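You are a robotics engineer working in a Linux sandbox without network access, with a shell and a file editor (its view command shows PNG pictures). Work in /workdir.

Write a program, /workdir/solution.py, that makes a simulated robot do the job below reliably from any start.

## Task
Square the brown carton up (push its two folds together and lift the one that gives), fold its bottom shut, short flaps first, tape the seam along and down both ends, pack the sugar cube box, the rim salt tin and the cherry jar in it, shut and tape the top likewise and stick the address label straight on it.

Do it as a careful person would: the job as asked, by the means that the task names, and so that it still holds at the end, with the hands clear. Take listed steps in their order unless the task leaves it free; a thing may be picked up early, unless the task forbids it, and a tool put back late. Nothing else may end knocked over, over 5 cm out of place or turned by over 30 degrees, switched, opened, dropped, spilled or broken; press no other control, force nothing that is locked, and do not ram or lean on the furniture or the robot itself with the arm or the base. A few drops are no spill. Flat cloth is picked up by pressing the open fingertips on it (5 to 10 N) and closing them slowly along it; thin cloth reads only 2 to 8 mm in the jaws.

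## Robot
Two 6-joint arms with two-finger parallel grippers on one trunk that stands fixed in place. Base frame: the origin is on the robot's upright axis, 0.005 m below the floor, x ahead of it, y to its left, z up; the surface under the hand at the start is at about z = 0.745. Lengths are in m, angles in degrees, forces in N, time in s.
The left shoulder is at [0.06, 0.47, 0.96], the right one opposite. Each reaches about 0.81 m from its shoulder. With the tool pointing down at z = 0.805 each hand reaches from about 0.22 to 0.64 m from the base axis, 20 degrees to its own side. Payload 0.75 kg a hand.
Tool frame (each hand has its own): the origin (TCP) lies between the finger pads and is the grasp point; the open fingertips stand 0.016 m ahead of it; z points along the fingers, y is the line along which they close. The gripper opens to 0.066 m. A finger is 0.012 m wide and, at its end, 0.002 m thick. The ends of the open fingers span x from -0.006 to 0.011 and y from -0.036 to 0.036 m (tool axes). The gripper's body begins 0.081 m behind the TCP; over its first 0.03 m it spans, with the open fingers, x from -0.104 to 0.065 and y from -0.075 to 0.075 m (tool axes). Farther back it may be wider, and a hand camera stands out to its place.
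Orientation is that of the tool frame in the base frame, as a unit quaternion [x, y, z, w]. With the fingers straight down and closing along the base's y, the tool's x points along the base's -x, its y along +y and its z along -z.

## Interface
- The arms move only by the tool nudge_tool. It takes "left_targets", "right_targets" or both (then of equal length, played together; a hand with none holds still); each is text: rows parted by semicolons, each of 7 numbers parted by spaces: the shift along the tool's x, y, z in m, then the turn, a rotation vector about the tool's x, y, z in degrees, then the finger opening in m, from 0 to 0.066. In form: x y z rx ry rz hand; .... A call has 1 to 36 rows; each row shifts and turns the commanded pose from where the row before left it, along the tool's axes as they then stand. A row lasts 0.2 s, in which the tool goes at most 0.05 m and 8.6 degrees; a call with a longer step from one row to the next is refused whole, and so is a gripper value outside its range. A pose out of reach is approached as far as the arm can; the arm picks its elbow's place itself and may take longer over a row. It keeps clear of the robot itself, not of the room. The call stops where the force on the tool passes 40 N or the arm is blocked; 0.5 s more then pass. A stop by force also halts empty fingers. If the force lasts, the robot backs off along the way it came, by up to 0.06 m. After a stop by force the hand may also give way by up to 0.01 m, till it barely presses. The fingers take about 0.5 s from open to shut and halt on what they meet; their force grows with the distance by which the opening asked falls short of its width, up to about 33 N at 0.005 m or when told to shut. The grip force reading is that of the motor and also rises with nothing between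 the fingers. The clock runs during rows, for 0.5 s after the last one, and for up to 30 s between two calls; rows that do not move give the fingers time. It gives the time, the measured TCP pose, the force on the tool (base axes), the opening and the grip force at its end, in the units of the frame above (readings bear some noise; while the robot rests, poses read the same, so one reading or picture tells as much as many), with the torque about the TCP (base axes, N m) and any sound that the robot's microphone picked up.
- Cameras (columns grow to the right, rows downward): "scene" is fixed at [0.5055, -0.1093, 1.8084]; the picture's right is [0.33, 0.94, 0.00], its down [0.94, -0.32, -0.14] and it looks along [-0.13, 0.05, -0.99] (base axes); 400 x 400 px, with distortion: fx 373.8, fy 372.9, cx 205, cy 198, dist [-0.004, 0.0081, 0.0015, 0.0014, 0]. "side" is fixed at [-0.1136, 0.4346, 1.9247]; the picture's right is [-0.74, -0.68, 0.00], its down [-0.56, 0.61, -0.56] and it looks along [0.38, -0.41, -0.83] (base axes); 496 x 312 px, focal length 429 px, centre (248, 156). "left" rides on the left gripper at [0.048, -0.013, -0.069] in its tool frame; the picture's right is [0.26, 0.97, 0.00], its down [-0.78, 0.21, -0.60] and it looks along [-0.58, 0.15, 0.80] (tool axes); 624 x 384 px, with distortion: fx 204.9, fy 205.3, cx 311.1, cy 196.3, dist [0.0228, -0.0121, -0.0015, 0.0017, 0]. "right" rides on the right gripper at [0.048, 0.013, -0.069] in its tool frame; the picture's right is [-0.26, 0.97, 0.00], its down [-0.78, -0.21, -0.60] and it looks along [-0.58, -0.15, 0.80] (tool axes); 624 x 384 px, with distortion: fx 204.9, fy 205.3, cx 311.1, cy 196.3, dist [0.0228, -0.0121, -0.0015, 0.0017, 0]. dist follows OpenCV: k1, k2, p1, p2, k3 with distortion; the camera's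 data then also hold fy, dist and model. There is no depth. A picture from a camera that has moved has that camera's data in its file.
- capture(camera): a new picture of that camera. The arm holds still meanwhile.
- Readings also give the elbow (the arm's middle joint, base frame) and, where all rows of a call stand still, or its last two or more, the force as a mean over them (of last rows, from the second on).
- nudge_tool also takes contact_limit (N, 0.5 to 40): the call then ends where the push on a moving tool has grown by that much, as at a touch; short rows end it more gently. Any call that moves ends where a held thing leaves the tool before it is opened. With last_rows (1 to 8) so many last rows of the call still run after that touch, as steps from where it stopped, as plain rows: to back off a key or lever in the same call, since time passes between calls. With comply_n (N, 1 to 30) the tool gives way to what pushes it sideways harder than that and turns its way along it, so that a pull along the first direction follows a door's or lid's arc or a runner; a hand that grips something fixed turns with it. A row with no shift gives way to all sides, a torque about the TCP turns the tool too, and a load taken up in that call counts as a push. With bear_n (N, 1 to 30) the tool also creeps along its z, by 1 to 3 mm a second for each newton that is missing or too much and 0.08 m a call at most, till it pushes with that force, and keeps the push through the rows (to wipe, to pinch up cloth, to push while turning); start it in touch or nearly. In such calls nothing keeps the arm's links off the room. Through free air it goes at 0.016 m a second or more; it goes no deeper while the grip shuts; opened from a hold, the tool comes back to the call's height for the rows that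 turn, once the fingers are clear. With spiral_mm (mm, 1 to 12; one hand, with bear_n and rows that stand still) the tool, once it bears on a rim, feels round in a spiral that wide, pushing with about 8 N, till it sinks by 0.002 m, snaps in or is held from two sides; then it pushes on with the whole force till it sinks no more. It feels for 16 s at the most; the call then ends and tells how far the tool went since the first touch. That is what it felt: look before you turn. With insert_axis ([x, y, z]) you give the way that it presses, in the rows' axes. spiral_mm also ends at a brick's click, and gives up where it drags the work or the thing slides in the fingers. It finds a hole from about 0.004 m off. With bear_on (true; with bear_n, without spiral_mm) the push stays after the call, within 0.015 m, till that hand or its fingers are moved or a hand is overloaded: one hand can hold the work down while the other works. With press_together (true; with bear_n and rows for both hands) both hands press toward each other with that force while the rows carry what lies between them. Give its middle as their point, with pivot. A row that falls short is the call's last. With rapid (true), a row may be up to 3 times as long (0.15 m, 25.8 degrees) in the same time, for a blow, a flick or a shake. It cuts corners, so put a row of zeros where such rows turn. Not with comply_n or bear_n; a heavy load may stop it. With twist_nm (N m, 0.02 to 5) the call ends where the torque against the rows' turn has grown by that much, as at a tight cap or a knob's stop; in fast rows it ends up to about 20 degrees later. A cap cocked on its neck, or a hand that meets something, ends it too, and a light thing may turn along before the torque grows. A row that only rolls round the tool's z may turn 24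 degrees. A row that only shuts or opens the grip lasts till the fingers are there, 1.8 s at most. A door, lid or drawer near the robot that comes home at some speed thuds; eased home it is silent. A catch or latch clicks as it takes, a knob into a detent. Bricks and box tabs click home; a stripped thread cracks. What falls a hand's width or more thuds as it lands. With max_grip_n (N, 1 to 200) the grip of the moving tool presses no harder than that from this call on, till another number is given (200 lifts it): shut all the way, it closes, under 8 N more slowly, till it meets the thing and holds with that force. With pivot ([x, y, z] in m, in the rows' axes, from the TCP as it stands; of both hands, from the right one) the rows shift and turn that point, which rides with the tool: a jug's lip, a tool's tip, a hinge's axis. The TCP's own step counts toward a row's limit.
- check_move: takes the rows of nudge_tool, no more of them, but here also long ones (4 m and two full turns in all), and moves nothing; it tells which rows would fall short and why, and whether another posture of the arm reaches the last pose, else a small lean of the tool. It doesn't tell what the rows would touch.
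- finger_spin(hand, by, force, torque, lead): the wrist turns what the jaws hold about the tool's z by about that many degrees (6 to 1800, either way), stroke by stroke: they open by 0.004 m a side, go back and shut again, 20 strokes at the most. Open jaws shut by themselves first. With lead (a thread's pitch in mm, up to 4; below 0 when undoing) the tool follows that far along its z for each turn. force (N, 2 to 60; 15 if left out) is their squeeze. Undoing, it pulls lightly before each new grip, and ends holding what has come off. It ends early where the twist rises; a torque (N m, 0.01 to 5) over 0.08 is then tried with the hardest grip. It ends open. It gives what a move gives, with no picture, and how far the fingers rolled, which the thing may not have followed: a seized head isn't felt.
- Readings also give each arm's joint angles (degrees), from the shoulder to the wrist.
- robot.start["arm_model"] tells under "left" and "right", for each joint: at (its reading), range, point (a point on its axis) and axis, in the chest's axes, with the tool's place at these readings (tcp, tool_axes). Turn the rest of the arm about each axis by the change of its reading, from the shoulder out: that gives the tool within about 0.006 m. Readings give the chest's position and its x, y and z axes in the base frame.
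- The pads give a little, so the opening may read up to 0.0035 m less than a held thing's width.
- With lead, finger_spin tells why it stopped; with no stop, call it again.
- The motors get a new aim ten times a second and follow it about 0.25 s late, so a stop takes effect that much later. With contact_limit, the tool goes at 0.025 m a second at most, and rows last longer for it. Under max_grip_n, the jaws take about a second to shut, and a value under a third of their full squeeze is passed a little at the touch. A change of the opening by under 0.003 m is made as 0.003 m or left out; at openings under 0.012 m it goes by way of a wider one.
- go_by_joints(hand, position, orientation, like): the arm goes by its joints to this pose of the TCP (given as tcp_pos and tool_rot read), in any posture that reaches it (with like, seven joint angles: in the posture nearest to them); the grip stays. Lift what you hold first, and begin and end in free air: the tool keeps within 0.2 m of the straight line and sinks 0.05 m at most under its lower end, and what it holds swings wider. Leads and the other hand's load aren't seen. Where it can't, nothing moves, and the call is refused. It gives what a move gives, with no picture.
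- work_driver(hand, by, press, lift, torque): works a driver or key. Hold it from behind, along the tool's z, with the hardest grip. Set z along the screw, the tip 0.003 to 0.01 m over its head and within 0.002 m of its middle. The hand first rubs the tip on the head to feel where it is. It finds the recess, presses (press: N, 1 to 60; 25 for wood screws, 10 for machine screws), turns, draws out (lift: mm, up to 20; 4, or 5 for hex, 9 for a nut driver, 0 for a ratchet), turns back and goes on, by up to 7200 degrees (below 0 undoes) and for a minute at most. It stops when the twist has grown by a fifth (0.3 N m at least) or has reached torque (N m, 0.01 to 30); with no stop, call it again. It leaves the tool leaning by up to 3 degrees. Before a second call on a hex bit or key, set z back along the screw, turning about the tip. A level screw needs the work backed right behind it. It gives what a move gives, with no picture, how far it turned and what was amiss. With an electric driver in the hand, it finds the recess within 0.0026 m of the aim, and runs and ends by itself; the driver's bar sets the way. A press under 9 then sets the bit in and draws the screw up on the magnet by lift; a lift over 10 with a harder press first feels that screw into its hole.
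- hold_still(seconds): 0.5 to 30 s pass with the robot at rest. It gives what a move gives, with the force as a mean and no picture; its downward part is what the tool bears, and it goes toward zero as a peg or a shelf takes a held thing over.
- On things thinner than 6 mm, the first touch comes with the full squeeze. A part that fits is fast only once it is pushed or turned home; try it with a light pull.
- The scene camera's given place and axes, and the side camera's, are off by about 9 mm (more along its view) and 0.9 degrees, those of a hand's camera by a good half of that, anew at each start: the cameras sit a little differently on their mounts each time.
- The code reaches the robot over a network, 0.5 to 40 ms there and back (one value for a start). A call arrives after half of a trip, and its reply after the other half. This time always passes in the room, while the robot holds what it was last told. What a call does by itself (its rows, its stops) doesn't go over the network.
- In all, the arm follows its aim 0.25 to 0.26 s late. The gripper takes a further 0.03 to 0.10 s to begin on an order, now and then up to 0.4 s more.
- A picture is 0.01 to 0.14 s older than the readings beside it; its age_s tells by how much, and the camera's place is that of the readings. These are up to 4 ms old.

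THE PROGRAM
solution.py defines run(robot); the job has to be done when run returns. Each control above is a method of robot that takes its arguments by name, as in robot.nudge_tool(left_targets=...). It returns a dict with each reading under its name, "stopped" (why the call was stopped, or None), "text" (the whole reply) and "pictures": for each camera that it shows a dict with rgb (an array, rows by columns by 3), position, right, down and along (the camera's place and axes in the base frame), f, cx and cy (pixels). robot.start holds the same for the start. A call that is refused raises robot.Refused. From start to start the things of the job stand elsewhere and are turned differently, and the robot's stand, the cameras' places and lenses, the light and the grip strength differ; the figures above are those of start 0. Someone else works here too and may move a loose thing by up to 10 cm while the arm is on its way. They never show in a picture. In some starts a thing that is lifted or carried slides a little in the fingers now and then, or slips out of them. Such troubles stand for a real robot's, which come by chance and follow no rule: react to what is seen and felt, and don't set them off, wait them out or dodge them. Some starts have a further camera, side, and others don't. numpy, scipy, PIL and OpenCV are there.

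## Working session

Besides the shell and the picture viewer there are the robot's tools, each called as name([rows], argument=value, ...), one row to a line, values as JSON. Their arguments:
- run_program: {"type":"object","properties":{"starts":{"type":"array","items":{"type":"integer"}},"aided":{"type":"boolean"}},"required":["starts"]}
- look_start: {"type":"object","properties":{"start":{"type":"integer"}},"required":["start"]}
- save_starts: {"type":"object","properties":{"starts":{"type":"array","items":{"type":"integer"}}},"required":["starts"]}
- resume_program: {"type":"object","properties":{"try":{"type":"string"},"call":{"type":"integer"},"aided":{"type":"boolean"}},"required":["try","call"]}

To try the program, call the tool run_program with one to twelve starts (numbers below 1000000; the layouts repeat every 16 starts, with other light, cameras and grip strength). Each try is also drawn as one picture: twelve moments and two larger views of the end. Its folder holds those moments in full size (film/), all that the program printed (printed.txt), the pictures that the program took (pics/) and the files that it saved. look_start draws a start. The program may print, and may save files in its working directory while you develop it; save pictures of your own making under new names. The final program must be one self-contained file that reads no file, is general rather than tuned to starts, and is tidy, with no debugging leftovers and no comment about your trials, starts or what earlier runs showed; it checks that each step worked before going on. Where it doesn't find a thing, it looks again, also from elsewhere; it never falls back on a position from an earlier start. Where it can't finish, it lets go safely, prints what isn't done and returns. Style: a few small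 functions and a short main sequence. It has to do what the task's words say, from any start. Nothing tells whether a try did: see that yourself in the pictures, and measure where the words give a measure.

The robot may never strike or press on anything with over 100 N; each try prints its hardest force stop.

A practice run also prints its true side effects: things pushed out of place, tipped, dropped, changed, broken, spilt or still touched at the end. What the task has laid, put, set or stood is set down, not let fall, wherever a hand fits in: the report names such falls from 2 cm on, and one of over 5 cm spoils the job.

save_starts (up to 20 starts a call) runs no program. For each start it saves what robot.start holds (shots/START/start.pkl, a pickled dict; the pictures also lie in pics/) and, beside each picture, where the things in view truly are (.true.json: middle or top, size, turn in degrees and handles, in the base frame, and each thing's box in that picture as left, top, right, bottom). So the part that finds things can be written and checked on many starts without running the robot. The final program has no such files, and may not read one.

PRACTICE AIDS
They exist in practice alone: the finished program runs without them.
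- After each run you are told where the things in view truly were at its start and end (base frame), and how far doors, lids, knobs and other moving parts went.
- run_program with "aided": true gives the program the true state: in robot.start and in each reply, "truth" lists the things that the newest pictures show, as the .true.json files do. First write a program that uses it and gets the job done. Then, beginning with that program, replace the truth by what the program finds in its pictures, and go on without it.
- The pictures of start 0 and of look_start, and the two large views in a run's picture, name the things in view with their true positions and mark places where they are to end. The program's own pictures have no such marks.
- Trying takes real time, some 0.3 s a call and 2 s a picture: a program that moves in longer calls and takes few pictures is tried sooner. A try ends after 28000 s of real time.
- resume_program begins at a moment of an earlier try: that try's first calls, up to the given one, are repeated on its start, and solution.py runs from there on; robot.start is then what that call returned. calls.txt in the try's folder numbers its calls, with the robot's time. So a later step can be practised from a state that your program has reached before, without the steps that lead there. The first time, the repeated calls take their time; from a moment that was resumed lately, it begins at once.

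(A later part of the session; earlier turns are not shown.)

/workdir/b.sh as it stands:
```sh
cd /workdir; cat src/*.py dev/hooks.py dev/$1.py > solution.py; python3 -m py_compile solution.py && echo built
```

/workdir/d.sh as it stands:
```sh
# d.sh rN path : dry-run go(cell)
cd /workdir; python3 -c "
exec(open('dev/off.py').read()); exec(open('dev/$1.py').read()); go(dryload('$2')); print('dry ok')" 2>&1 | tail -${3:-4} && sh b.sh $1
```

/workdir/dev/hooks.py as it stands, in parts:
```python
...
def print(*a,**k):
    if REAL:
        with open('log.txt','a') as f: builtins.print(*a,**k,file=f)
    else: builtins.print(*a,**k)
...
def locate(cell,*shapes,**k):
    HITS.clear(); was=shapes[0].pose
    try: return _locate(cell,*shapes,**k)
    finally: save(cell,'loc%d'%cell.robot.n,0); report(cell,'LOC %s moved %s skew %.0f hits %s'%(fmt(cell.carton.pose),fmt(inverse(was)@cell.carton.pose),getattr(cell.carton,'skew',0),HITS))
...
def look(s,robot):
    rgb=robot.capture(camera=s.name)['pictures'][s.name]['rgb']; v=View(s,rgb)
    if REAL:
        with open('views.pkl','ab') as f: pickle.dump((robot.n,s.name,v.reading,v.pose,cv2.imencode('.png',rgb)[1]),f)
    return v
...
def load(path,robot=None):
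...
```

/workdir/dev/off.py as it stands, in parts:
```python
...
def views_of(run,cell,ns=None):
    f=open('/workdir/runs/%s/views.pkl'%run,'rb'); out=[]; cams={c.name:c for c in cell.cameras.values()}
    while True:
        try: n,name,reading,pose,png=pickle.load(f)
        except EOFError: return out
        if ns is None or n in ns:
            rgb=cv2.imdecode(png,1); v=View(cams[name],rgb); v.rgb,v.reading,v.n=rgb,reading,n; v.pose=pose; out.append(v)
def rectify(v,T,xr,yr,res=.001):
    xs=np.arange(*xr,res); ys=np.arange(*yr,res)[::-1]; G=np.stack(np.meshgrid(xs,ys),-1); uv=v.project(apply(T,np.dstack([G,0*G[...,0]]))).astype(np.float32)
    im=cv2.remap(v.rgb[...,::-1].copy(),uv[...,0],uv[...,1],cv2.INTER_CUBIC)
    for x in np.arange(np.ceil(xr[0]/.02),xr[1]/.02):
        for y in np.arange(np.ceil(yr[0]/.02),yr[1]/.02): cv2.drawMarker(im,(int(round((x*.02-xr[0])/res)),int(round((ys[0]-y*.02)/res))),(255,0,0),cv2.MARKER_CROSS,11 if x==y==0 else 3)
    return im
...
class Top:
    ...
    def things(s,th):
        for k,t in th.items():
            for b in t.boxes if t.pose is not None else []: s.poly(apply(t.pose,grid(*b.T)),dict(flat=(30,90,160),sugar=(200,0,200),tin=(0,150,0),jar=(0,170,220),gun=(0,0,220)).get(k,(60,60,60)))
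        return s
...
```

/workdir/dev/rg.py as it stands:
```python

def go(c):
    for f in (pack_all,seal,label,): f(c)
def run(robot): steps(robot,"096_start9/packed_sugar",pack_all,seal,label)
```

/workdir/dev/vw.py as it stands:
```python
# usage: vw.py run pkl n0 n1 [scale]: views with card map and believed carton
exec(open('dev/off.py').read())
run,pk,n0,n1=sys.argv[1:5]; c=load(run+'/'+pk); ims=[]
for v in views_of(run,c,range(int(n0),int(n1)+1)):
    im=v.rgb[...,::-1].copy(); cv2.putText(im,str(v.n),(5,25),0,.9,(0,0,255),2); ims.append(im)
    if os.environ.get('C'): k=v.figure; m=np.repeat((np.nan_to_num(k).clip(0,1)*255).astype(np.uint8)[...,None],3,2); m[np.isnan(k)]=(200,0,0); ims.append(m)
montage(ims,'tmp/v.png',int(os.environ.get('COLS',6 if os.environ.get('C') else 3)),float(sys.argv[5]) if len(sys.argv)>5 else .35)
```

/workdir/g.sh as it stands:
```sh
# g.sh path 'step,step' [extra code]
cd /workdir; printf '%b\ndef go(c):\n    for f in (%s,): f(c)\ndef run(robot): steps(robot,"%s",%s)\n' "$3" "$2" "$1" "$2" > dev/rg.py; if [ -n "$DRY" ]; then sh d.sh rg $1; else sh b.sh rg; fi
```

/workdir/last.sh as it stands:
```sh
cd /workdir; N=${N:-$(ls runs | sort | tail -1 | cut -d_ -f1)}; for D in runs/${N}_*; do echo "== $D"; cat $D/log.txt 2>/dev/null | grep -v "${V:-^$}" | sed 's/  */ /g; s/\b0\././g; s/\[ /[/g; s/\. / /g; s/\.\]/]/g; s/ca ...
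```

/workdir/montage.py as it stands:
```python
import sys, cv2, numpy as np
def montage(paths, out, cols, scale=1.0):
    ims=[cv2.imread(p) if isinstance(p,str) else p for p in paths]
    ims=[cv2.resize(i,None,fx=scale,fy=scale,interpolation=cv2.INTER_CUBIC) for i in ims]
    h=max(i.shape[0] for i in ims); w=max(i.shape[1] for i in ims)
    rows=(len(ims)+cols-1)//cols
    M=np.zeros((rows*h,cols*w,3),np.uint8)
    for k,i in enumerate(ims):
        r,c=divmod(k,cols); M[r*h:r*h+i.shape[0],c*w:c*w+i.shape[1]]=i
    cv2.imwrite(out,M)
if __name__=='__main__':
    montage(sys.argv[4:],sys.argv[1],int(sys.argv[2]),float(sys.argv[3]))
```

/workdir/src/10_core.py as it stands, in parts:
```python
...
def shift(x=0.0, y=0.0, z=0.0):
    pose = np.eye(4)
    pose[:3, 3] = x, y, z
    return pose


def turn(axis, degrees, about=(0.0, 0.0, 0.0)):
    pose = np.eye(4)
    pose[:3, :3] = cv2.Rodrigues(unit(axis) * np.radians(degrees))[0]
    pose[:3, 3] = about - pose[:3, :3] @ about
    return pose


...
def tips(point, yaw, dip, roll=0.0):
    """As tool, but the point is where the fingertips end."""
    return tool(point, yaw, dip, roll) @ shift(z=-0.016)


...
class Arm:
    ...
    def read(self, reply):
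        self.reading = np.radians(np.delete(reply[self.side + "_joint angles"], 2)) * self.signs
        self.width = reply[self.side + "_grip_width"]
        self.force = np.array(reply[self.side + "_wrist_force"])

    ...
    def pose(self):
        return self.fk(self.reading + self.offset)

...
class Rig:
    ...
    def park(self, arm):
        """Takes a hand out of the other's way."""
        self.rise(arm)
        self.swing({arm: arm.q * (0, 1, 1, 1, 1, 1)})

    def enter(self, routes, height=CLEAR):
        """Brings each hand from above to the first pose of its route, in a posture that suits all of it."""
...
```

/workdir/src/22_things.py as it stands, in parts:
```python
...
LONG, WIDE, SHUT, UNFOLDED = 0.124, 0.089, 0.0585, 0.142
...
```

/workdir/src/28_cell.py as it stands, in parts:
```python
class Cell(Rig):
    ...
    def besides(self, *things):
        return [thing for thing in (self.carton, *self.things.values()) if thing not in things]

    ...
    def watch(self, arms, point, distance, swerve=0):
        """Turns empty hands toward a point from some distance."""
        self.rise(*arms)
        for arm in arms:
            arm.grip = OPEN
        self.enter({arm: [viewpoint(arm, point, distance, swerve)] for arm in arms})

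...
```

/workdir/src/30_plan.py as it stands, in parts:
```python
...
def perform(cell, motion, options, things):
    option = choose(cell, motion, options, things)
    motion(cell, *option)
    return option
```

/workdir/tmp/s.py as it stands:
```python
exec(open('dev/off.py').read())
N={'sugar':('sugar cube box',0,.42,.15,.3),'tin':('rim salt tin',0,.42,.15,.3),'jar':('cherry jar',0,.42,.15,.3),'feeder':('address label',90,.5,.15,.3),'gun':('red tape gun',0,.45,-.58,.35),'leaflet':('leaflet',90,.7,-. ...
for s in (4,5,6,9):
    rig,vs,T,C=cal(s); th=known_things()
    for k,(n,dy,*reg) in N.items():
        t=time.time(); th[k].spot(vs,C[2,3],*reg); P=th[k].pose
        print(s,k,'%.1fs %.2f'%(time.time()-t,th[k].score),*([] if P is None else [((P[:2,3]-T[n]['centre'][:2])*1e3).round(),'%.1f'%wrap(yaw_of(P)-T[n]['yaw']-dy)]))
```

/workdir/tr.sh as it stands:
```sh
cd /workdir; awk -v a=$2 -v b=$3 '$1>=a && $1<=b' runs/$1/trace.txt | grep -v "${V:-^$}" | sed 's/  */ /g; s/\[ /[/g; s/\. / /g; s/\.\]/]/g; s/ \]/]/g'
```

resume_program(try="096_start9", call=406, aided=true)

```text
start 9: the program ran to its end; ended at 1311 s after 304 calls; force stops 0; side effects: none; picture: runs/097_start9/film.png
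truly, at the start (base frame, m): brown carton middle [0.25, -0.17, 0.741], turned -92.0 degrees; sugar cube box middle [0.351, 0.035, 0.756], turned -36.0 degrees; brown carton inside top [0.201, -0.169, 0.828], turned -92.0 degrees; rim salt tin middle [0.323, 0.247, 0.756], turned 69.0 degrees; cherry jar middle [0.349, 0.159, 0.769], turned 45.0 degrees; address label middle [0.489, 0.055, 0.814], turned -91.0 degrees; label feeder middle [0.515, 0.055, 0.777], turned -91.0 degrees; brown carton left top flap middle [0.346, -0.138, 0.748], turned to 0.0 degrees (shut 90.0, open 0.0); brown carton left wall middle [0.251, -0.135, 0.748], turned to 2.0 degrees (shut 90.0, open 0.0); brown carton front top flap middle [0.349, -0.173, 0.741], turned to 0.0 degrees (shut 90.0, open 0.0); brown carton left bottom flap middle [0.156, -0.133, 0.748], turned to 0.0 degrees (shut 90.0, open 0.0); brown carton back top flap middle [0.344, -0.343, 0.751], turned to 0.0 degrees (shut 90.0, open 0.0); brown carton back wall middle [0.245, -0.34, 0.751], turned to 178.0 degrees (shut 90.0, open 0.0); brown carton front bottom flap middle [0.151, -0.168, 0.741], turned to 0.0 degrees (shut 90.0, open 0.0); brown carton back bottom flap middle [0.147, -0.337, 0.751], turned to 0.0 degrees (shut 90.0, open 0.0)
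truly, at the end (base frame, m): brown carton middle [0.433, -0.16, 0.796], turned -54.0 degrees; address label middle [0.392, -0.173, 0.854], turned -144.0 degrees; brown carton front top flap middle [0.399, -0.186, 0.852], turned to 90.3 degrees (shut 90.0, open 0.0); brown carton left top flap middle [0.315, -0.147, 0.848], turned to 90.0 degrees (shut 90.0, open 0.0); brown carton back top flap middle [0.325, -0.234, 0.852], turned to 90.1 degrees (shut 90.0, open 0.0); brown carton right top flap middle [0.409, -0.273, 0.848], turned to 90.0 degrees (shut 90.0, open 0.0); brown carton left wall middle [0.29, -0.112, 0.797], turned to 91.5 degrees (shut 90.0, open 0.0); brown carton back wall middle [0.291, -0.259, 0.797], turned to 88.5 degrees (shut 90.0, open 0.0); brown carton right wall middle [0.434, -0.308, 0.796], turned to 91.5 degrees (shut 90.0, open 0.0)
truly, parts that move: brown carton left top flap turns from 90 (shut) to 0 (open) degrees: 0 at the start, -0.1 to 105.4 on the way, 90 at the end; brown carton left wall turns from 90 (shut) to 0 (open) degrees: 2 at the start, 2 to 91.7 on the way, 91.5 at the end; brown carton front top flap turns from 90 (shut) to 0 (open) degrees: 0 at the start, -2.7 to 90.3 on the way, 90.3 at the end; brown carton left bottom flap turns from 90 (shut) to 0 (open) degrees: 0 at the start, 0 to 89.9 on the way, 89.7 at the end; brown carton back top flap turns from 90 (shut) to 0 (open) degrees: 0 at the start, 0 to 90.3 on the way, 90.1 at the end; brown carton back wall turns from 90 (shut) to 0 (open) degrees: 178 at the start, 88.3 to 178 on the way, 88.5 at the end; brown carton front bottom flap turns from 90 (shut) to 0 (open) degrees: 0 at the start, 0 to 90.2 on the way, 90 at the end; brown carton back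 bottom flap turns from 90 (shut) to 0 (open) degrees: 0 at the start, 0 to 90.2 on the way, 90.1 at the end
```

```bash
cd /workdir && sh last.sh
```

```text
== runs/097_start9
#415 LOC (.362 -.235 -74) moved (.001 .002 0) skew 2 hits [182] err [ -3 -1] yaw .9 roll 180 tilt -.0 th 92 fl 89 89 ? 90 | 0 0 0 0
 possible move_good None; plan hand_over 0s room 15 [(.300 .030 0)]
 plan move_good 0s room 15 [0 tin(.333 .248 0) 60 90 (.300 .030 0) .085]
 spot tin .71 (.325 .249 0) [2 2] 
#429 down tin [-4 -3 2] yaw 69 w 52.5 65.9
#432 left tin [-3 -2 1] yaw 69 w 64.4 65.9
 plan move_good 0s room 12 [1 tin(.300 .030 0) 330 115 (.339 -.157 -44) .23]
 spot tin .76 (.299 .026 0) [2 -2] 
#446 down tin [ -2 -] yaw 70 w 64.4 52.5
#449 left tin [-1 -2 -1] yaw 70 w 64.4 64.4
SAVED packed_tin @ 449 t 803 real 214
#459 LOC (.361 -.235 -74) moved (.000 -.001 -0) skew 2 hits [178] err [ -3 -] yaw 1.0 roll -180 tilt -.0 th 92 fl 89 89 90 90 | 0 0 0 0
 possible move_good None; plan hand_over 0s room 15 [(.300 .030 0)]
 plan move_good 0s room 15 [0 jar(.350 .161 0) 0 90 (.300 .030 0) .085]
 spot jar .85 (.350 .161 0) [1 2] 
#473 down jar [-1 -2 2] yaw 45 w 46.6 64.4
#476 left jar [-1 -1 1] yaw 45 w 59.9 64.4
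 plan move_good 0s room 12 [1 jar(.300 .030 0) 330 115 (.384 -.314 136) .23]
 spot jar .86 (.301 .029 0) [2 -] 
#490 down jar [2 -1 -1] yaw 45 w 59.9 46.2
#493 left jar [2 -1 -1] yaw 45 w 59.9 60.3
SAVED packed_jar @ 493 t 895 real 310
SAVED pack_all493 @ 493 t 895 real 310
 plan crease_short_flaps 0s room 15 [(.361 -.235 -74) 30 -90]
#499 crease l[-1 -2 2] r[2 5 -3] err [1 -3 -1] yaw 1.0 roll -180 tilt .0 th 92 fl 89 ? 90 ? | 28 28 0 0
#510 LOC (.362 -.234 -73) moved (-.001 .001 1) skew 2 hits [142] err [1 -3 -] yaw .4 roll -180 tilt -.0 th 92 fl 89 89 90 90 | 11 11 0 0
 plan crease_short_flaps 0s room 5 [(.362 -.234 -73) 110 0]
#516 crease l[2 -1 9] r[- 1 -4] err [ -3 -] yaw .6 roll -180 tilt -.0 th 92 fl 89 89 90 90 | 105 112 0 0
#527 LOC (.362 -.234 -74) moved (-.000 .000 -0) skew 2 hits [141] err [ -3 -] yaw .8 roll -180 tilt -.0 th 92 fl 89 89 90 90 | 54 59 0 0
 plan work_on_the_carton 10s room 1 [(.400 -.180 -52)]
 plan slide 0s room 15 [(.362 -.234 -74) (.400 -.180 -52) 35]
#540 gap .0000 roll -180 th 92 l[-127 -5 -26] f21 r[133 31 -25 134 -35 -25] f15 lag 6
#542 carried roll -180 th 92 l[-125 -50 -27] f17 r[135 -34 -26 130 -100 -26] f17 lag 4
#552 LOC (.356 -.213 -55) moved (-.001 -.055 -3) skew 2 hits [113] err [-1 -3 -1] yaw .2 roll -180 tilt .0 th 92 fl 89 89 90 ? | 54 58 -1 0
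SAVED placed1 @ 552 t 1010 real 447
#558 pinch .0026 l[ 1 -1] err [-1 -3 -1] yaw .2 roll -180 tilt .0 th 92 fl 89 89 90 ? | 54 58 0 0
#563 wedge r[-2 2 -4] err [-1 -2 -1] yaw .1 roll -180 tilt .0 th 92 fl 89 89 90 ? | 76 83 0 0
#565 wedge r[-2 1 -3] err [-1 -2 -1] yaw .1 roll -180 tilt .0 th 92 fl 89 89 90 ? | 96 102 0 0
#567 roll l[1 3 2] err [- -2 -1] yaw .0 roll -180 tilt -.0 th 92 fl 89 89 90 ? | 97 102 35 0
#569 out l[1 3 2] err [- -2 -] yaw .0 roll -180 tilt -.0 th 92 fl 89 89 90 ? | 83 88 36 0
#576 front l[2 7 1] r[-4 4 -] err [1 7 -] yaw 1.4 roll -180 tilt .0 th 92 fl 89 89 90 ? | 89 89 67 90
#592 LOC (.365 -.209 -54) moved (.001 .010 1) skew 1 hits [99] err [ -3 -1] yaw .2 roll -180 tilt -.0 th 92 fl 89 89 90 ? | 90 90 90 90
SAVED shut1 @ 592 t 1076 real 575
 spot gun .96 (.424 -.636 -13) [2 -1] -1
#604 gun hits 43 believed [-3 - 31] -4.0 true [-4 -1 31] in -.4 out -4.2 w 21.8
 plan run_tape 0s room 1 [(.365 -.209 -54) 118 0]
#610 gun hits 44 believed [-2 - 30] -6.0 true [-4 -3 31] in -.4 out -5.8 w 21.8
#616 far l[- -1 2] r[1 2 8] err [- -3 -1] yaw .1 roll -180 tilt .0 th 92 fl ? 89 90 ? | 90 90 90 90 614:rip,
#617 gun believed [-2 - 30] -6.0 true [-6 4 32] in 11.4 out -4.1 w 25.5
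#626 near l[ 1 2] r[-5 -1 -] err [- -3 -] yaw .3 roll 180 tilt .0 th 92 fl ? 89 90 ? | 90 90 90 90 623:rip, 624:rip 625:rip
#627 gun believed [-2 - 30] -6.0 true [-1 -4 34] in -4.9 out -3.3 w 22.6
#634 cut err [- -3 -1] yaw .3 roll -180 tilt .0 th 92 fl ? 89 90 ? | 90 90 90 90 628:snap
#652 LOC (.364 -.209 -54) moved (.000 -.001 0) skew 1 hits [184] err [- -2 -1] yaw -.2 roll -180 tilt .0 th 92 fl ? 89 90 ? | 90 90 90 90
 shows .96
SAVED seal652 @ 652 t 1220 real 850
 plan stick_label 0s room 15 [feeder(.491 .057 -1) (.364 -.209 -54) 90]
 spot feeder .85 (.490 .056 -1) [1 1] 0
SAVED label708 @ 708 t 1311 real 1021
```

```bash
cd /workdir && ls runs/097_start9/film; sh tr.sh 097_start9 531 543; sh tr.sh 097_start9 655 708
```

```text
00_611s.png
01_681s.png
02_718s.png
03_774s.png
04_822s.png
05_915s.png
06_923s.png
07_1010s.png
08_1076s.png
09_1198s.png
10_1220s.png
11_1311s.png
531 enter l[317 -79 836] e[0.7 0.1 0.5] f[-4 13 5] w0.0 r[408 -386 838] e[0.9 2 -3.4] f[-10 -1 3] w65.9
532 carry l[320 -96 835] e[-1.1 0 -1.3] f[-4 14 6] w0.0 r[401 -371 836] e[-1.1 0.5 -6] f[14 0 -6] w65.9
533 feel l[319 -97 835] e[-2 -0.3 -1] f[-5 13 6] w0.0 r[401 -369 835] e[-1 1.3 -6.5] f[14 0 -5] w65.9
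534 feel l[320 -99 836] e[-1.6 -1 -0.5] f[-5 14 6] w0.0 r[401 -369 835] e[-0.6 0.6 -6.4] f[9 0 -8] w65.9
535 feel l[320 -99 835] e[-1.5 -0.7 -1.3] f[-4 14 7] w0.0 r[401 -369 835] e[-0.4 -0.3 -6.4] f[6 -1 -6] w65.9
536 feel l[321 -101 835] e[-0.9 -0.9 -1.4] f[-5 16 7] w0.0 r[401 -368 835] e[-0.3 -0.7 -6.4] f[8 -3 -6] w65.9
537 feel l[321 -100 833] e[-1.1 0.5 -2.7] f[-5 17 8] w0.0 r[401 -368 835] e[0 -1.7 -6.4] f[12 -3 -6] w65.9
538 feel l[321 -100 832] e[-1.3 1.2 -4.1] f[-6 17 8] w0.0 r[401 -368 836] e[0.7 -2.6 -5.2] f[13 -4 -5] w65.9
539 feel l[322 -101 831] e[-1.2 2.1 -4.7] f[-6 19 8] w0.0 r[402 -368 836] e[1.4 -3.6 -5.2] f[13 -4 -6] w65.9
541 carry l[314 -72 832] e[-1.3 -0.4 -3.6] f[6 -12 -10] w0.0 r[487 -289 838] e[3.1 -2.2 -4.1] f[-16 -8 2] w65.9
543 carry l[298 -50 834] e[-0.7 0.4 -1.7] f[7 -14 -8] w0.0 r[504 -308 839] e[2.6 1.5 -2.9] f[-17 -3 1] w65.9
655 enter l[423 58 943] e[0.4 0.1 1.7] f[-5 7 2] w65.9 r[250 -310 1128] e[4.4 0.6 -8.3] f[-2 0 4] w65.9
658 stick_label l[436 56 816] e[1.1 -0.1 -1.1] f[-8 13 7] w23.7 r[250 -310 1128] e[4.4 0.6 -8.3] f[-2 0 4] w65.9
659 jaws l[437 55 820] e[2.1 -0.8 3.1] f[-8 6 10] w0.7 r[250 -310 1128] e[4.4 0.6 -8.3] f[-1 2 3] w65.9
660 stick_label l[404 57 958] e[-0.7 0 1.3] f[0 1 -8] w0.0 r[250 -310 1128] e[4.2 0.4 -9] f[-2 1 4] w65.9
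661 rise r[247 -312 1156] e[1.9 -0.9 -3.6] f[4 0 -6] w40.0
662 swing r[445 -253 1153] e[4.3 0.7 -7.4] f[-13 -4 -7] w40.0
663 enter r[452 -250 927] e[3.2 -0.7 -3.7] f[-13 -6 -1] w40.0
664 stick_label l[372 -145 960] e[-0.9 1.6 -0.9] f[-9 14 4] w0.0 r[452 -250 927] e[3.2 -0.7 -4.5] f[-14 -5 -2] w40.0
665 stick_label l[360 -131 873] e[-0.9 0.9 -0.3] f[3 -5 5] w0.0 r[452 -250 927] e[3.2 -0.7 -4.5] f[-14 -6 -1] w40.0
666 dab r[424 -216 870] e[1.3 -0.7 -0.6] f[4 0 20] w38.9
667 bear r[424 -216 870] e[1.1 -1.1 -1.4] f[0 -3 20] w38.9
668 bear r[424 -216 870] e[1.5 -0.9 -0.7] f[6 2 28] w38.9
669 bear r[424 -216 870] e[1.4 -0.6 -0.6] f[0 -2 23] w38.9
670 bear r[424 -216 870] e[1.4 -0.6 -0.6] f[1 -2 18] w38.9
671 dab r[416 -205 871] e[1.7 -1 0.2] f[1 0 19] w40.0
672 bear r[416 -205 870] e[1.5 -1.4 -0.6] f[0 -2 21] w40.0
673 bear r[416 -205 870] e[1.2 -1.3 -1] f[3 0 26] w40.0
674 bear r[416 -205 870] e[1.2 -1.3 -1] f[3 0 22] w40.0
675 bear r[416 -205 870] e[1.4 -1.3 -0.9] f[5 2 18] w40.0
676 dab r[408 -195 870] e[1.4 -2.1 -0.7] f[5 0 19] w40.0
677 bear r[408 -194 871] e[1.5 -1.8 -0.4] f[-6 -7 18] w40.0
678 bear r[408 -194 871] e[1.5 -1.8 -0.4] f[0 -2 24] w40.0
679 bear r[408 -194 871] e[1.5 -1.8 -0.4] f[2 0 22] w40.0
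680 bear r[408 -194 871] e[1.5 -1.8 -0.4] f[3 -1 17] w40.0
681 jaws l[360 -130 871] e[-1.1 1.3 -1.9] f[0 -1 3] w12.2
682 stick_label l[289 -34 910] e[-0.5 0.8 -0.4] f[7 -14 -8] w12.2
683 dab r[400 -184 870] e[1.6 -2.3 -0.9] f[5 -1 21] w40.0
684 bear r[400 -184 870] e[1.6 -2.3 -0.9] f[0 -4 21] w40.0
685 bear r[400 -184 870] e[1.6 -2.3 -0.9] f[2 -2 26] w40.0
686 bear r[400 -184 870] e[1.6 -2.3 -0.9] f[5 0 23] w40.0
687 bear r[400 -184 870] e[2.1 -2.9 -0.9] f[0 -3 18] w40.0
688 dab r[393 -172 870] e[3.2 -1.5 -1.2] f[7 2 19] w40.7
689 bear r[393 -172 871] e[3 -1.6 -0.4] f[-2 -4 17] w40.3
690 bear r[393 -172 871] e[3 -1.6 -0.4] f[1 -2 20] w40.3
691 bear r[393 -172 871] e[3 -1.6 -0.4] f[2 0 20] w40.3
692 bear r[393 -171 871] e[2.8 -1.3 -0.4] f[0 -2 17] w40.3
693 dab r[382 -161 871] e[0.8 -1.9 -0.4] f[2 -1 17] w40.0
694 bear r[383 -161 871] e[1.4 -2 -0.3] f[1 -1 21] w40.0
695 bear r[383 -161 870] e[1.3 -2.2 -0.8] f[5 2 28] w40.0
696 bear r[382 -161 870] e[1.1 -2 -0.8] f[4 -1 24] w40.0
697 bear r[382 -161 871] e[1.1 -2 -0.4] f[2 -2 19] w40.0
698 dab r[375 -149 870] e[1.6 -1.5 -0.8] f[3 0 18] w39.2
699 bear r[375 -150 870] e[1.6 -2.4 -1] f[-1 -3 20] w39.6
700 bear r[375 -150 870] e[1.7 -1.9 -1] f[4 2 23] w39.6
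701 bear r[374 -150 870] e[1.4 -2.1 -1] f[-9 -9 15] w39.6
702 bear r[375 -150 870] e[1.6 -2 -0.7] f[6 2 19] w40.0
703 dab r[366 -140 871] e[1.2 -3.4 -0.2] f[-1 -3 12] w40.0
704 bear r[366 -139 871] e[1 -3.1 -0.1] f[-5 -7 18] w40.0
705 bear r[366 -140 870] e[1.1 -4.1 -0.6] f[-4 -5 21] w40.0
706 bear r[366 -140 871] e[1.2 -3.6 -0.6] f[-4 -6 20] w40.0
707 bear r[366 -140 871] e[1 -3.8 -0.6] f[2 -2 17] w40.0
708 rise l[286 -25 1187] e[-0.6 1.3 -0.7] f[0 1 -9] w12.2 r[360 -143 1155] e[2.3 0.1 -4.6] f[2 3 -7] w40.0
```

View /workdir/runs/097_start9/film.png

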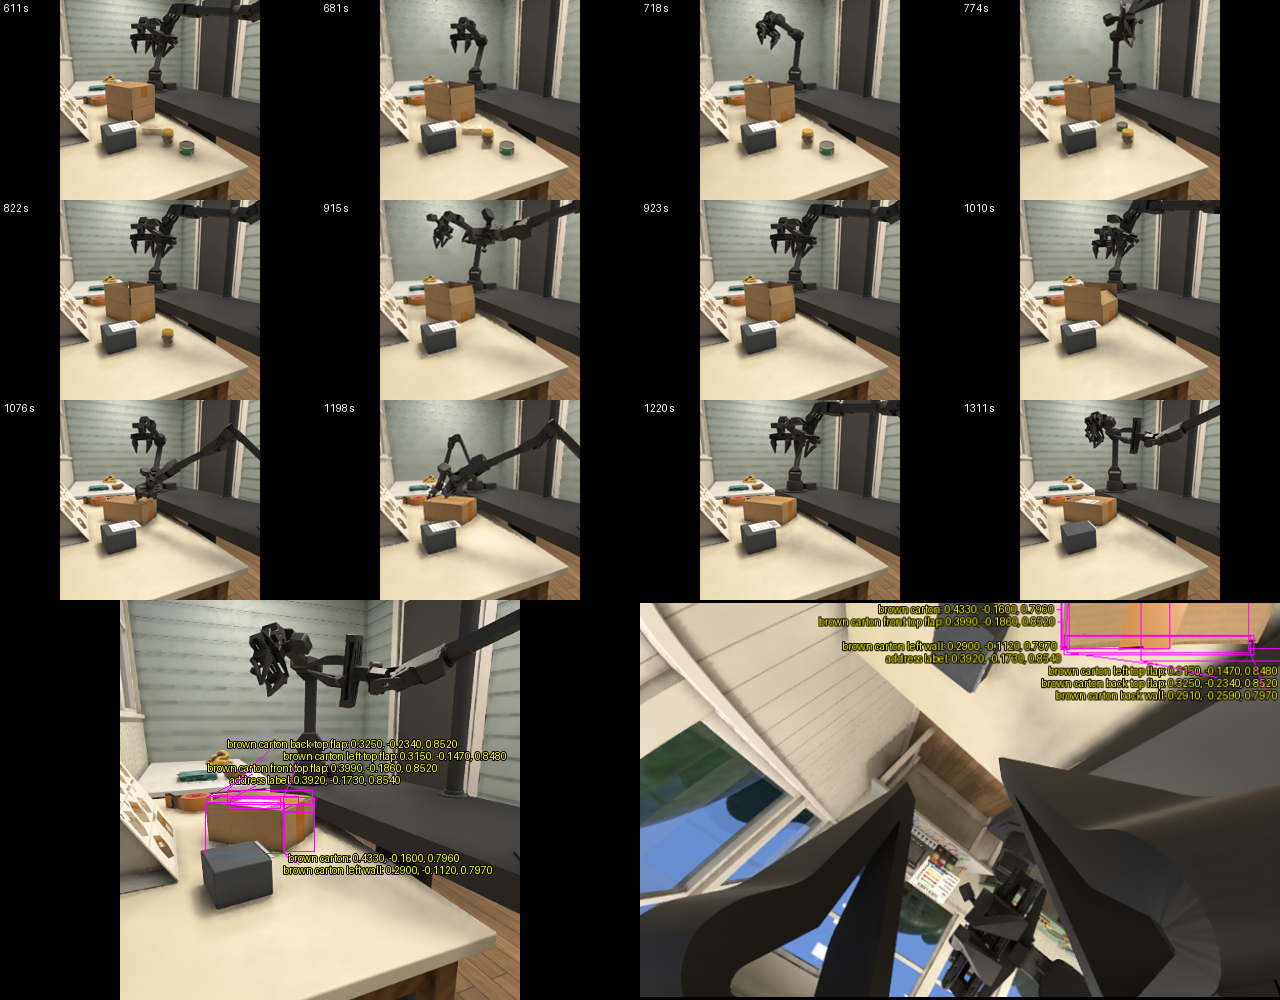

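```bash
cd /workdir && cat > tmp/x.txt <<'E'
def t(cell):
    L,R=cell.arms; F=cell.carton.frame; cell.locate(cell.carton)
    cell.enter({L:[F@tips((-.2,0,.05),0,20,180)],R:[F@tips((.2,0,.06),0,100,180)]}) if 0 else None
    def see(rig,a,*p): rig.enter({rig.arms[a]:[F@tips(*p)]})
    perform(cell,see,[(0,(-.2,0,.06),0,d,r) for d,r in((20,150),(70,0),(50,0))],cell.besides()); cell.look(L)
    perform(cell,see,[(1,(.19,0,.08),0,d,r) for d,r in((110,150),(110,-150),(120,90),(120,-90))],cell.besides()); cell.look(R)
    cell.park(L); cell.watch([R],F[:3,3]+.06*Z,.12); cell.look(R)
    cell.watch([R],cell.things['leaflet'].pose[:3,3]+.12*Z,.2); cell.look(R)
E
DRY=1 sh g.sh 097_start9/label708 't' "$(cat tmp/x.txt)"
```

```text
see 0s [0 [-0.2 0 0.06] 0 70 0] ; see 0s [1 [0.19 0 0.08] 0 110 150] ; dry ok
built
```

resume_program(try="097_start9", call=708)

```text
start 9: the program ran to its end; ended at 1374 s after 33 calls; force stops 0; side effects: none; picture: runs/098_start9/film.png
truly, at the start (base frame, m): brown carton middle [0.25, -0.17, 0.741], turned -92.0 degrees; sugar cube box middle [0.351, 0.035, 0.756], turned -36.0 degrees; brown carton inside top [0.201, -0.169, 0.828], turned -92.0 degrees; rim salt tin middle [0.323, 0.247, 0.756], turned 69.0 degrees; cherry jar middle [0.349, 0.159, 0.769], turned 45.0 degrees; address label middle [0.489, 0.055, 0.814], turned -91.0 degrees; label feeder middle [0.515, 0.055, 0.777], turned -91.0 degrees; brown carton left top flap middle [0.346, -0.138, 0.748], turned to 0.0 degrees (shut 90.0, open 0.0); brown carton left wall middle [0.251, -0.135, 0.748], turned to 2.0 degrees (shut 90.0, open 0.0); brown carton front top flap middle [0.349, -0.173, 0.741], turned to 0.0 degrees (shut 90.0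, open 0.0); brown carton left bottom flap middle [0.156, -0.133, 0.748], turned to 0.0 degrees (shut 90.0, open 0.0); brown carton back top flap middle [0.344, -0.343, 0.751], turned to 0.0 degrees (shut 90.0, open 0.0); brown carton back wall middle [0.245, -0.34, 0.751], turned to 178.0 degrees (shut 90.0, open 0.0); brown carton front bottom flap middle [0.151, -0.168, 0.741], turned to 0.0 degrees (shut 90.0, open 0.0); brown carton back bottom flap middle [0.147, -0.337, 0.751], turned to 0.0 degrees (shut 90.0, open 0.0)
truly, at the end (base frame, m): brown carton middle [0.433, -0.16, 0.796], turned -54.0 degrees; sugar cube box middle [0.363, -0.212, 0.763], turned -56.0 degrees; cherry jar middle [0.409, -0.274, 0.776], turned -160.0 degrees; address label middle [0.391, -0.174, 0.854], turned -144.0 degrees; leaflet middle [0.689, -0.253, 0.872], turned -96.0 degrees; brown carton right top flap middle [0.409, -0.272, 0.848], turned to 90.0 degrees (shut 90.0, open 0.0); brown carton right wall middle [0.434, -0.308, 0.796], turned to 91.6 degrees (shut 90.0, open 0.0); brown carton front top flap middle [0.398, -0.186, 0.852], turned to 90.3 degrees (shut 90.0, open 0.0); brown carton back top flap middle [0.325, -0.233, 0.852], turned to 90.1 degrees (shut 90.0, open 0.0); brown carton front bottom flap middle [0.398, -0.186, 0.741], turned to 90.0 degrees (shut 90.0, open 0.0); brown carton left top flap middle [0.314, -0.147, 0.848], turned to 90.0 degrees (shut 90.0, open 0.0); brown carton back wall middle [0.29, -0.259, 0.796], turned to 88.4 degrees (shut 90.0, open 0.0); brown carton left bottom flap middle [0.314, -0.147, 0.745], turned to 89.7 degrees (shut 90.0, open 0.0); brown carton left wall middle [0.289, -0.111, 0.796], turned to 91.6 degrees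 (shut 90.0, open 0.0); label feeder middle [0.515, 0.055, 0.777], turned -91.0 degrees; red tape gun middle [0.426, -0.64, 0.768], turned -12.0 degrees
truly, parts that move: brown carton left top flap turns from 90 (shut) to 0 (open) degrees: 0 at the start, -0.1 to 105.7 on the way, 90 at the end; brown carton left wall turns from 90 (shut) to 0 (open) degrees: 2 at the start, 2 to 91.7 on the way, 91.6 at the end; brown carton front top flap turns from 90 (shut) to 0 (open) degrees: 0 at the start, -1.5 to 90.3 on the way, 90.3 at the end; brown carton left bottom flap turns from 90 (shut) to 0 (open) degrees: 0 at the start, 0 to 89.9 on the way, 89.7 at the end; brown carton back top flap turns from 90 (shut) to 0 (open) degrees: 0 at the start, 0 to 90.3 on the way, 90.1 at the end; brown carton back wall turns from 90 (shut) to 0 (open) degrees: 178 at the start, 88.3 to 178 on the way, 88.4 at the end; brown carton front bottom flap turns from 90 (shut) to 0 (open) degrees: 0 at the start, 0 to 90.1 on the way, 90 at the end; brown carton back bottom flap turns from 90 (shut) to 0 (open) degrees: 0 at the start, 0 to 90.1 on the way, 90 at the end
```

```bash
cd /workdir && sh last.sh; P=$(ls runs/098_start9/t7*.pkl | xargs basename | cut -d. -f1); COLS=3 python3 dev/vw.py 098_start9 $P 700 800 0.8
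```

```text
== runs/098_start9
#717 LOC (.364 -.209 -54) moved (.000 .000 -0) skew 2 hits [163] 
 plan see 0s room 15 [0 [-.2 0 .06] 0 70 0]
 plan see 0s room 15 [1 [.19 0 .08] 0 110 150]
SAVED t741 @ 741 t 1374 real 919
```

View /workdir/tmp/v.png

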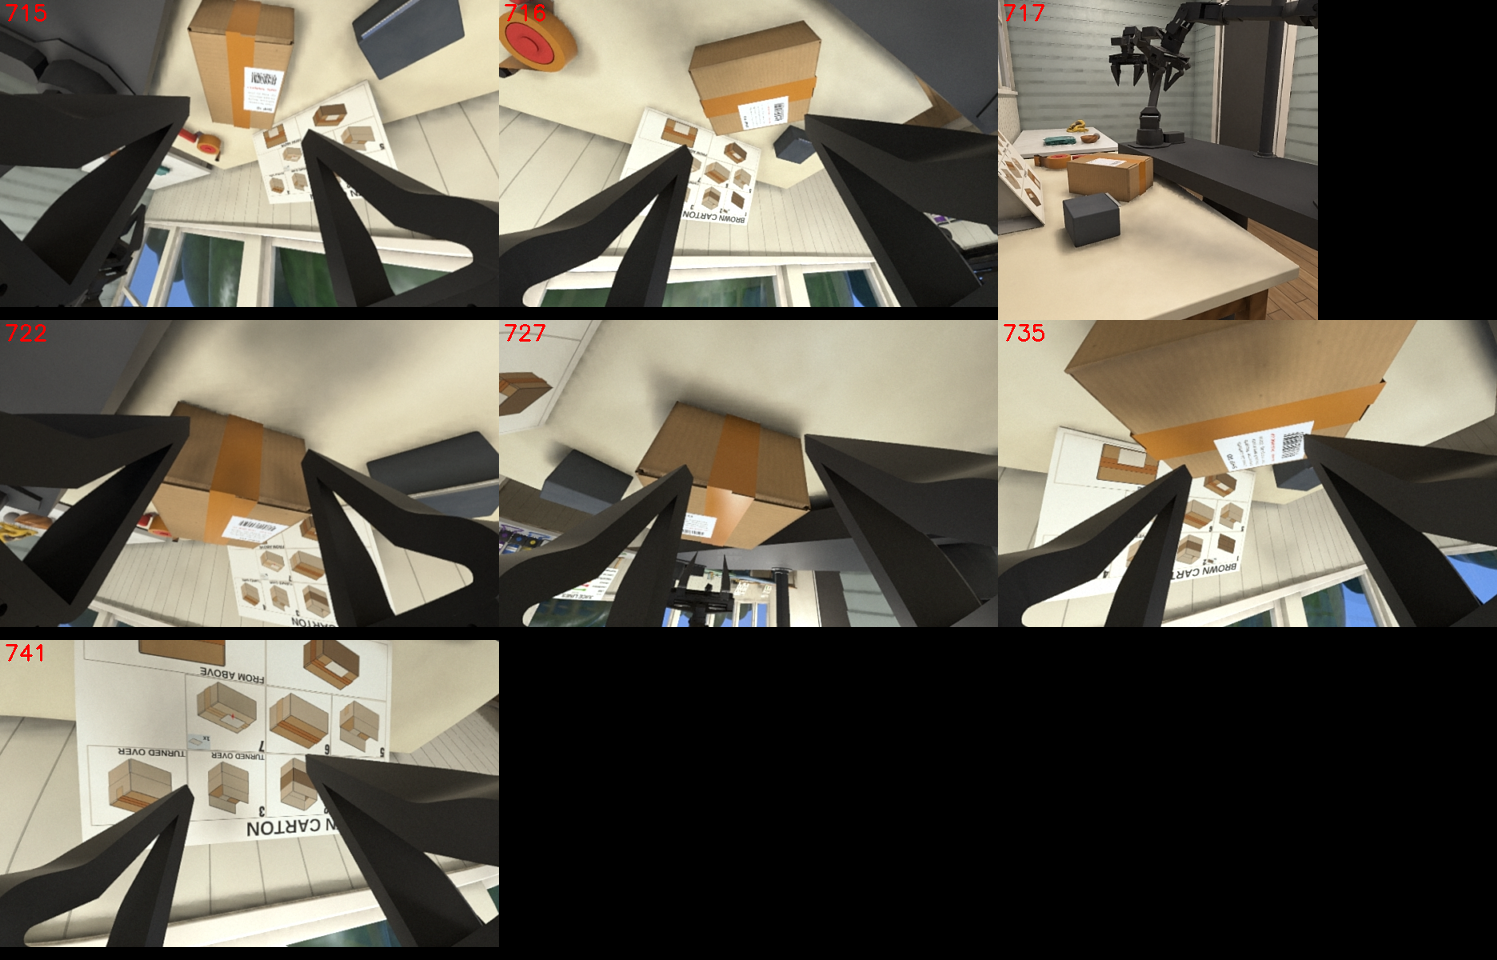

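```bash
cd /workdir && cat > tmp/h.py <<'E'
exec(open('dev/off.py').read())
c=load('098_start9/t741'); V={v.n:v for v in views_of('098_start9',c)}; F=c.carton.frame
W=lambda F,s:F@shift(s*LONG)@turn(Z,90*s)@turn(X,90)
R=lambda v,T:cv2.convertScaleAbs(rectify(v,T,(-.1,.1),(-.075,.075),.0006),alpha=1.4)
ims=[R(V[722],W(F,-1)),R(V[727],W(F,1)),cv2.resize(rectify(V[716],F@shift(z=SHUT),(-.14,.14),(-.105,.105),.0006),(334,250))]
c2=load('094_start9/tape322'); V={v.n:v for v in views_of('094_start9',c2)}; print(list(V)); F=c2.carton.frame
ims+=[R(V[329],W(F,-1)),R(V[330],W(F,1)),R(V[322],W(F,-1))]
montage(ims,'tmp/v.png',3,1.2)
E
python3 tmp/h.py
```

```text
[269, 274, 280, 320, 321, 322, 329, 330, 350, 351, 352, 359, 360, 379, 380, 381]
```

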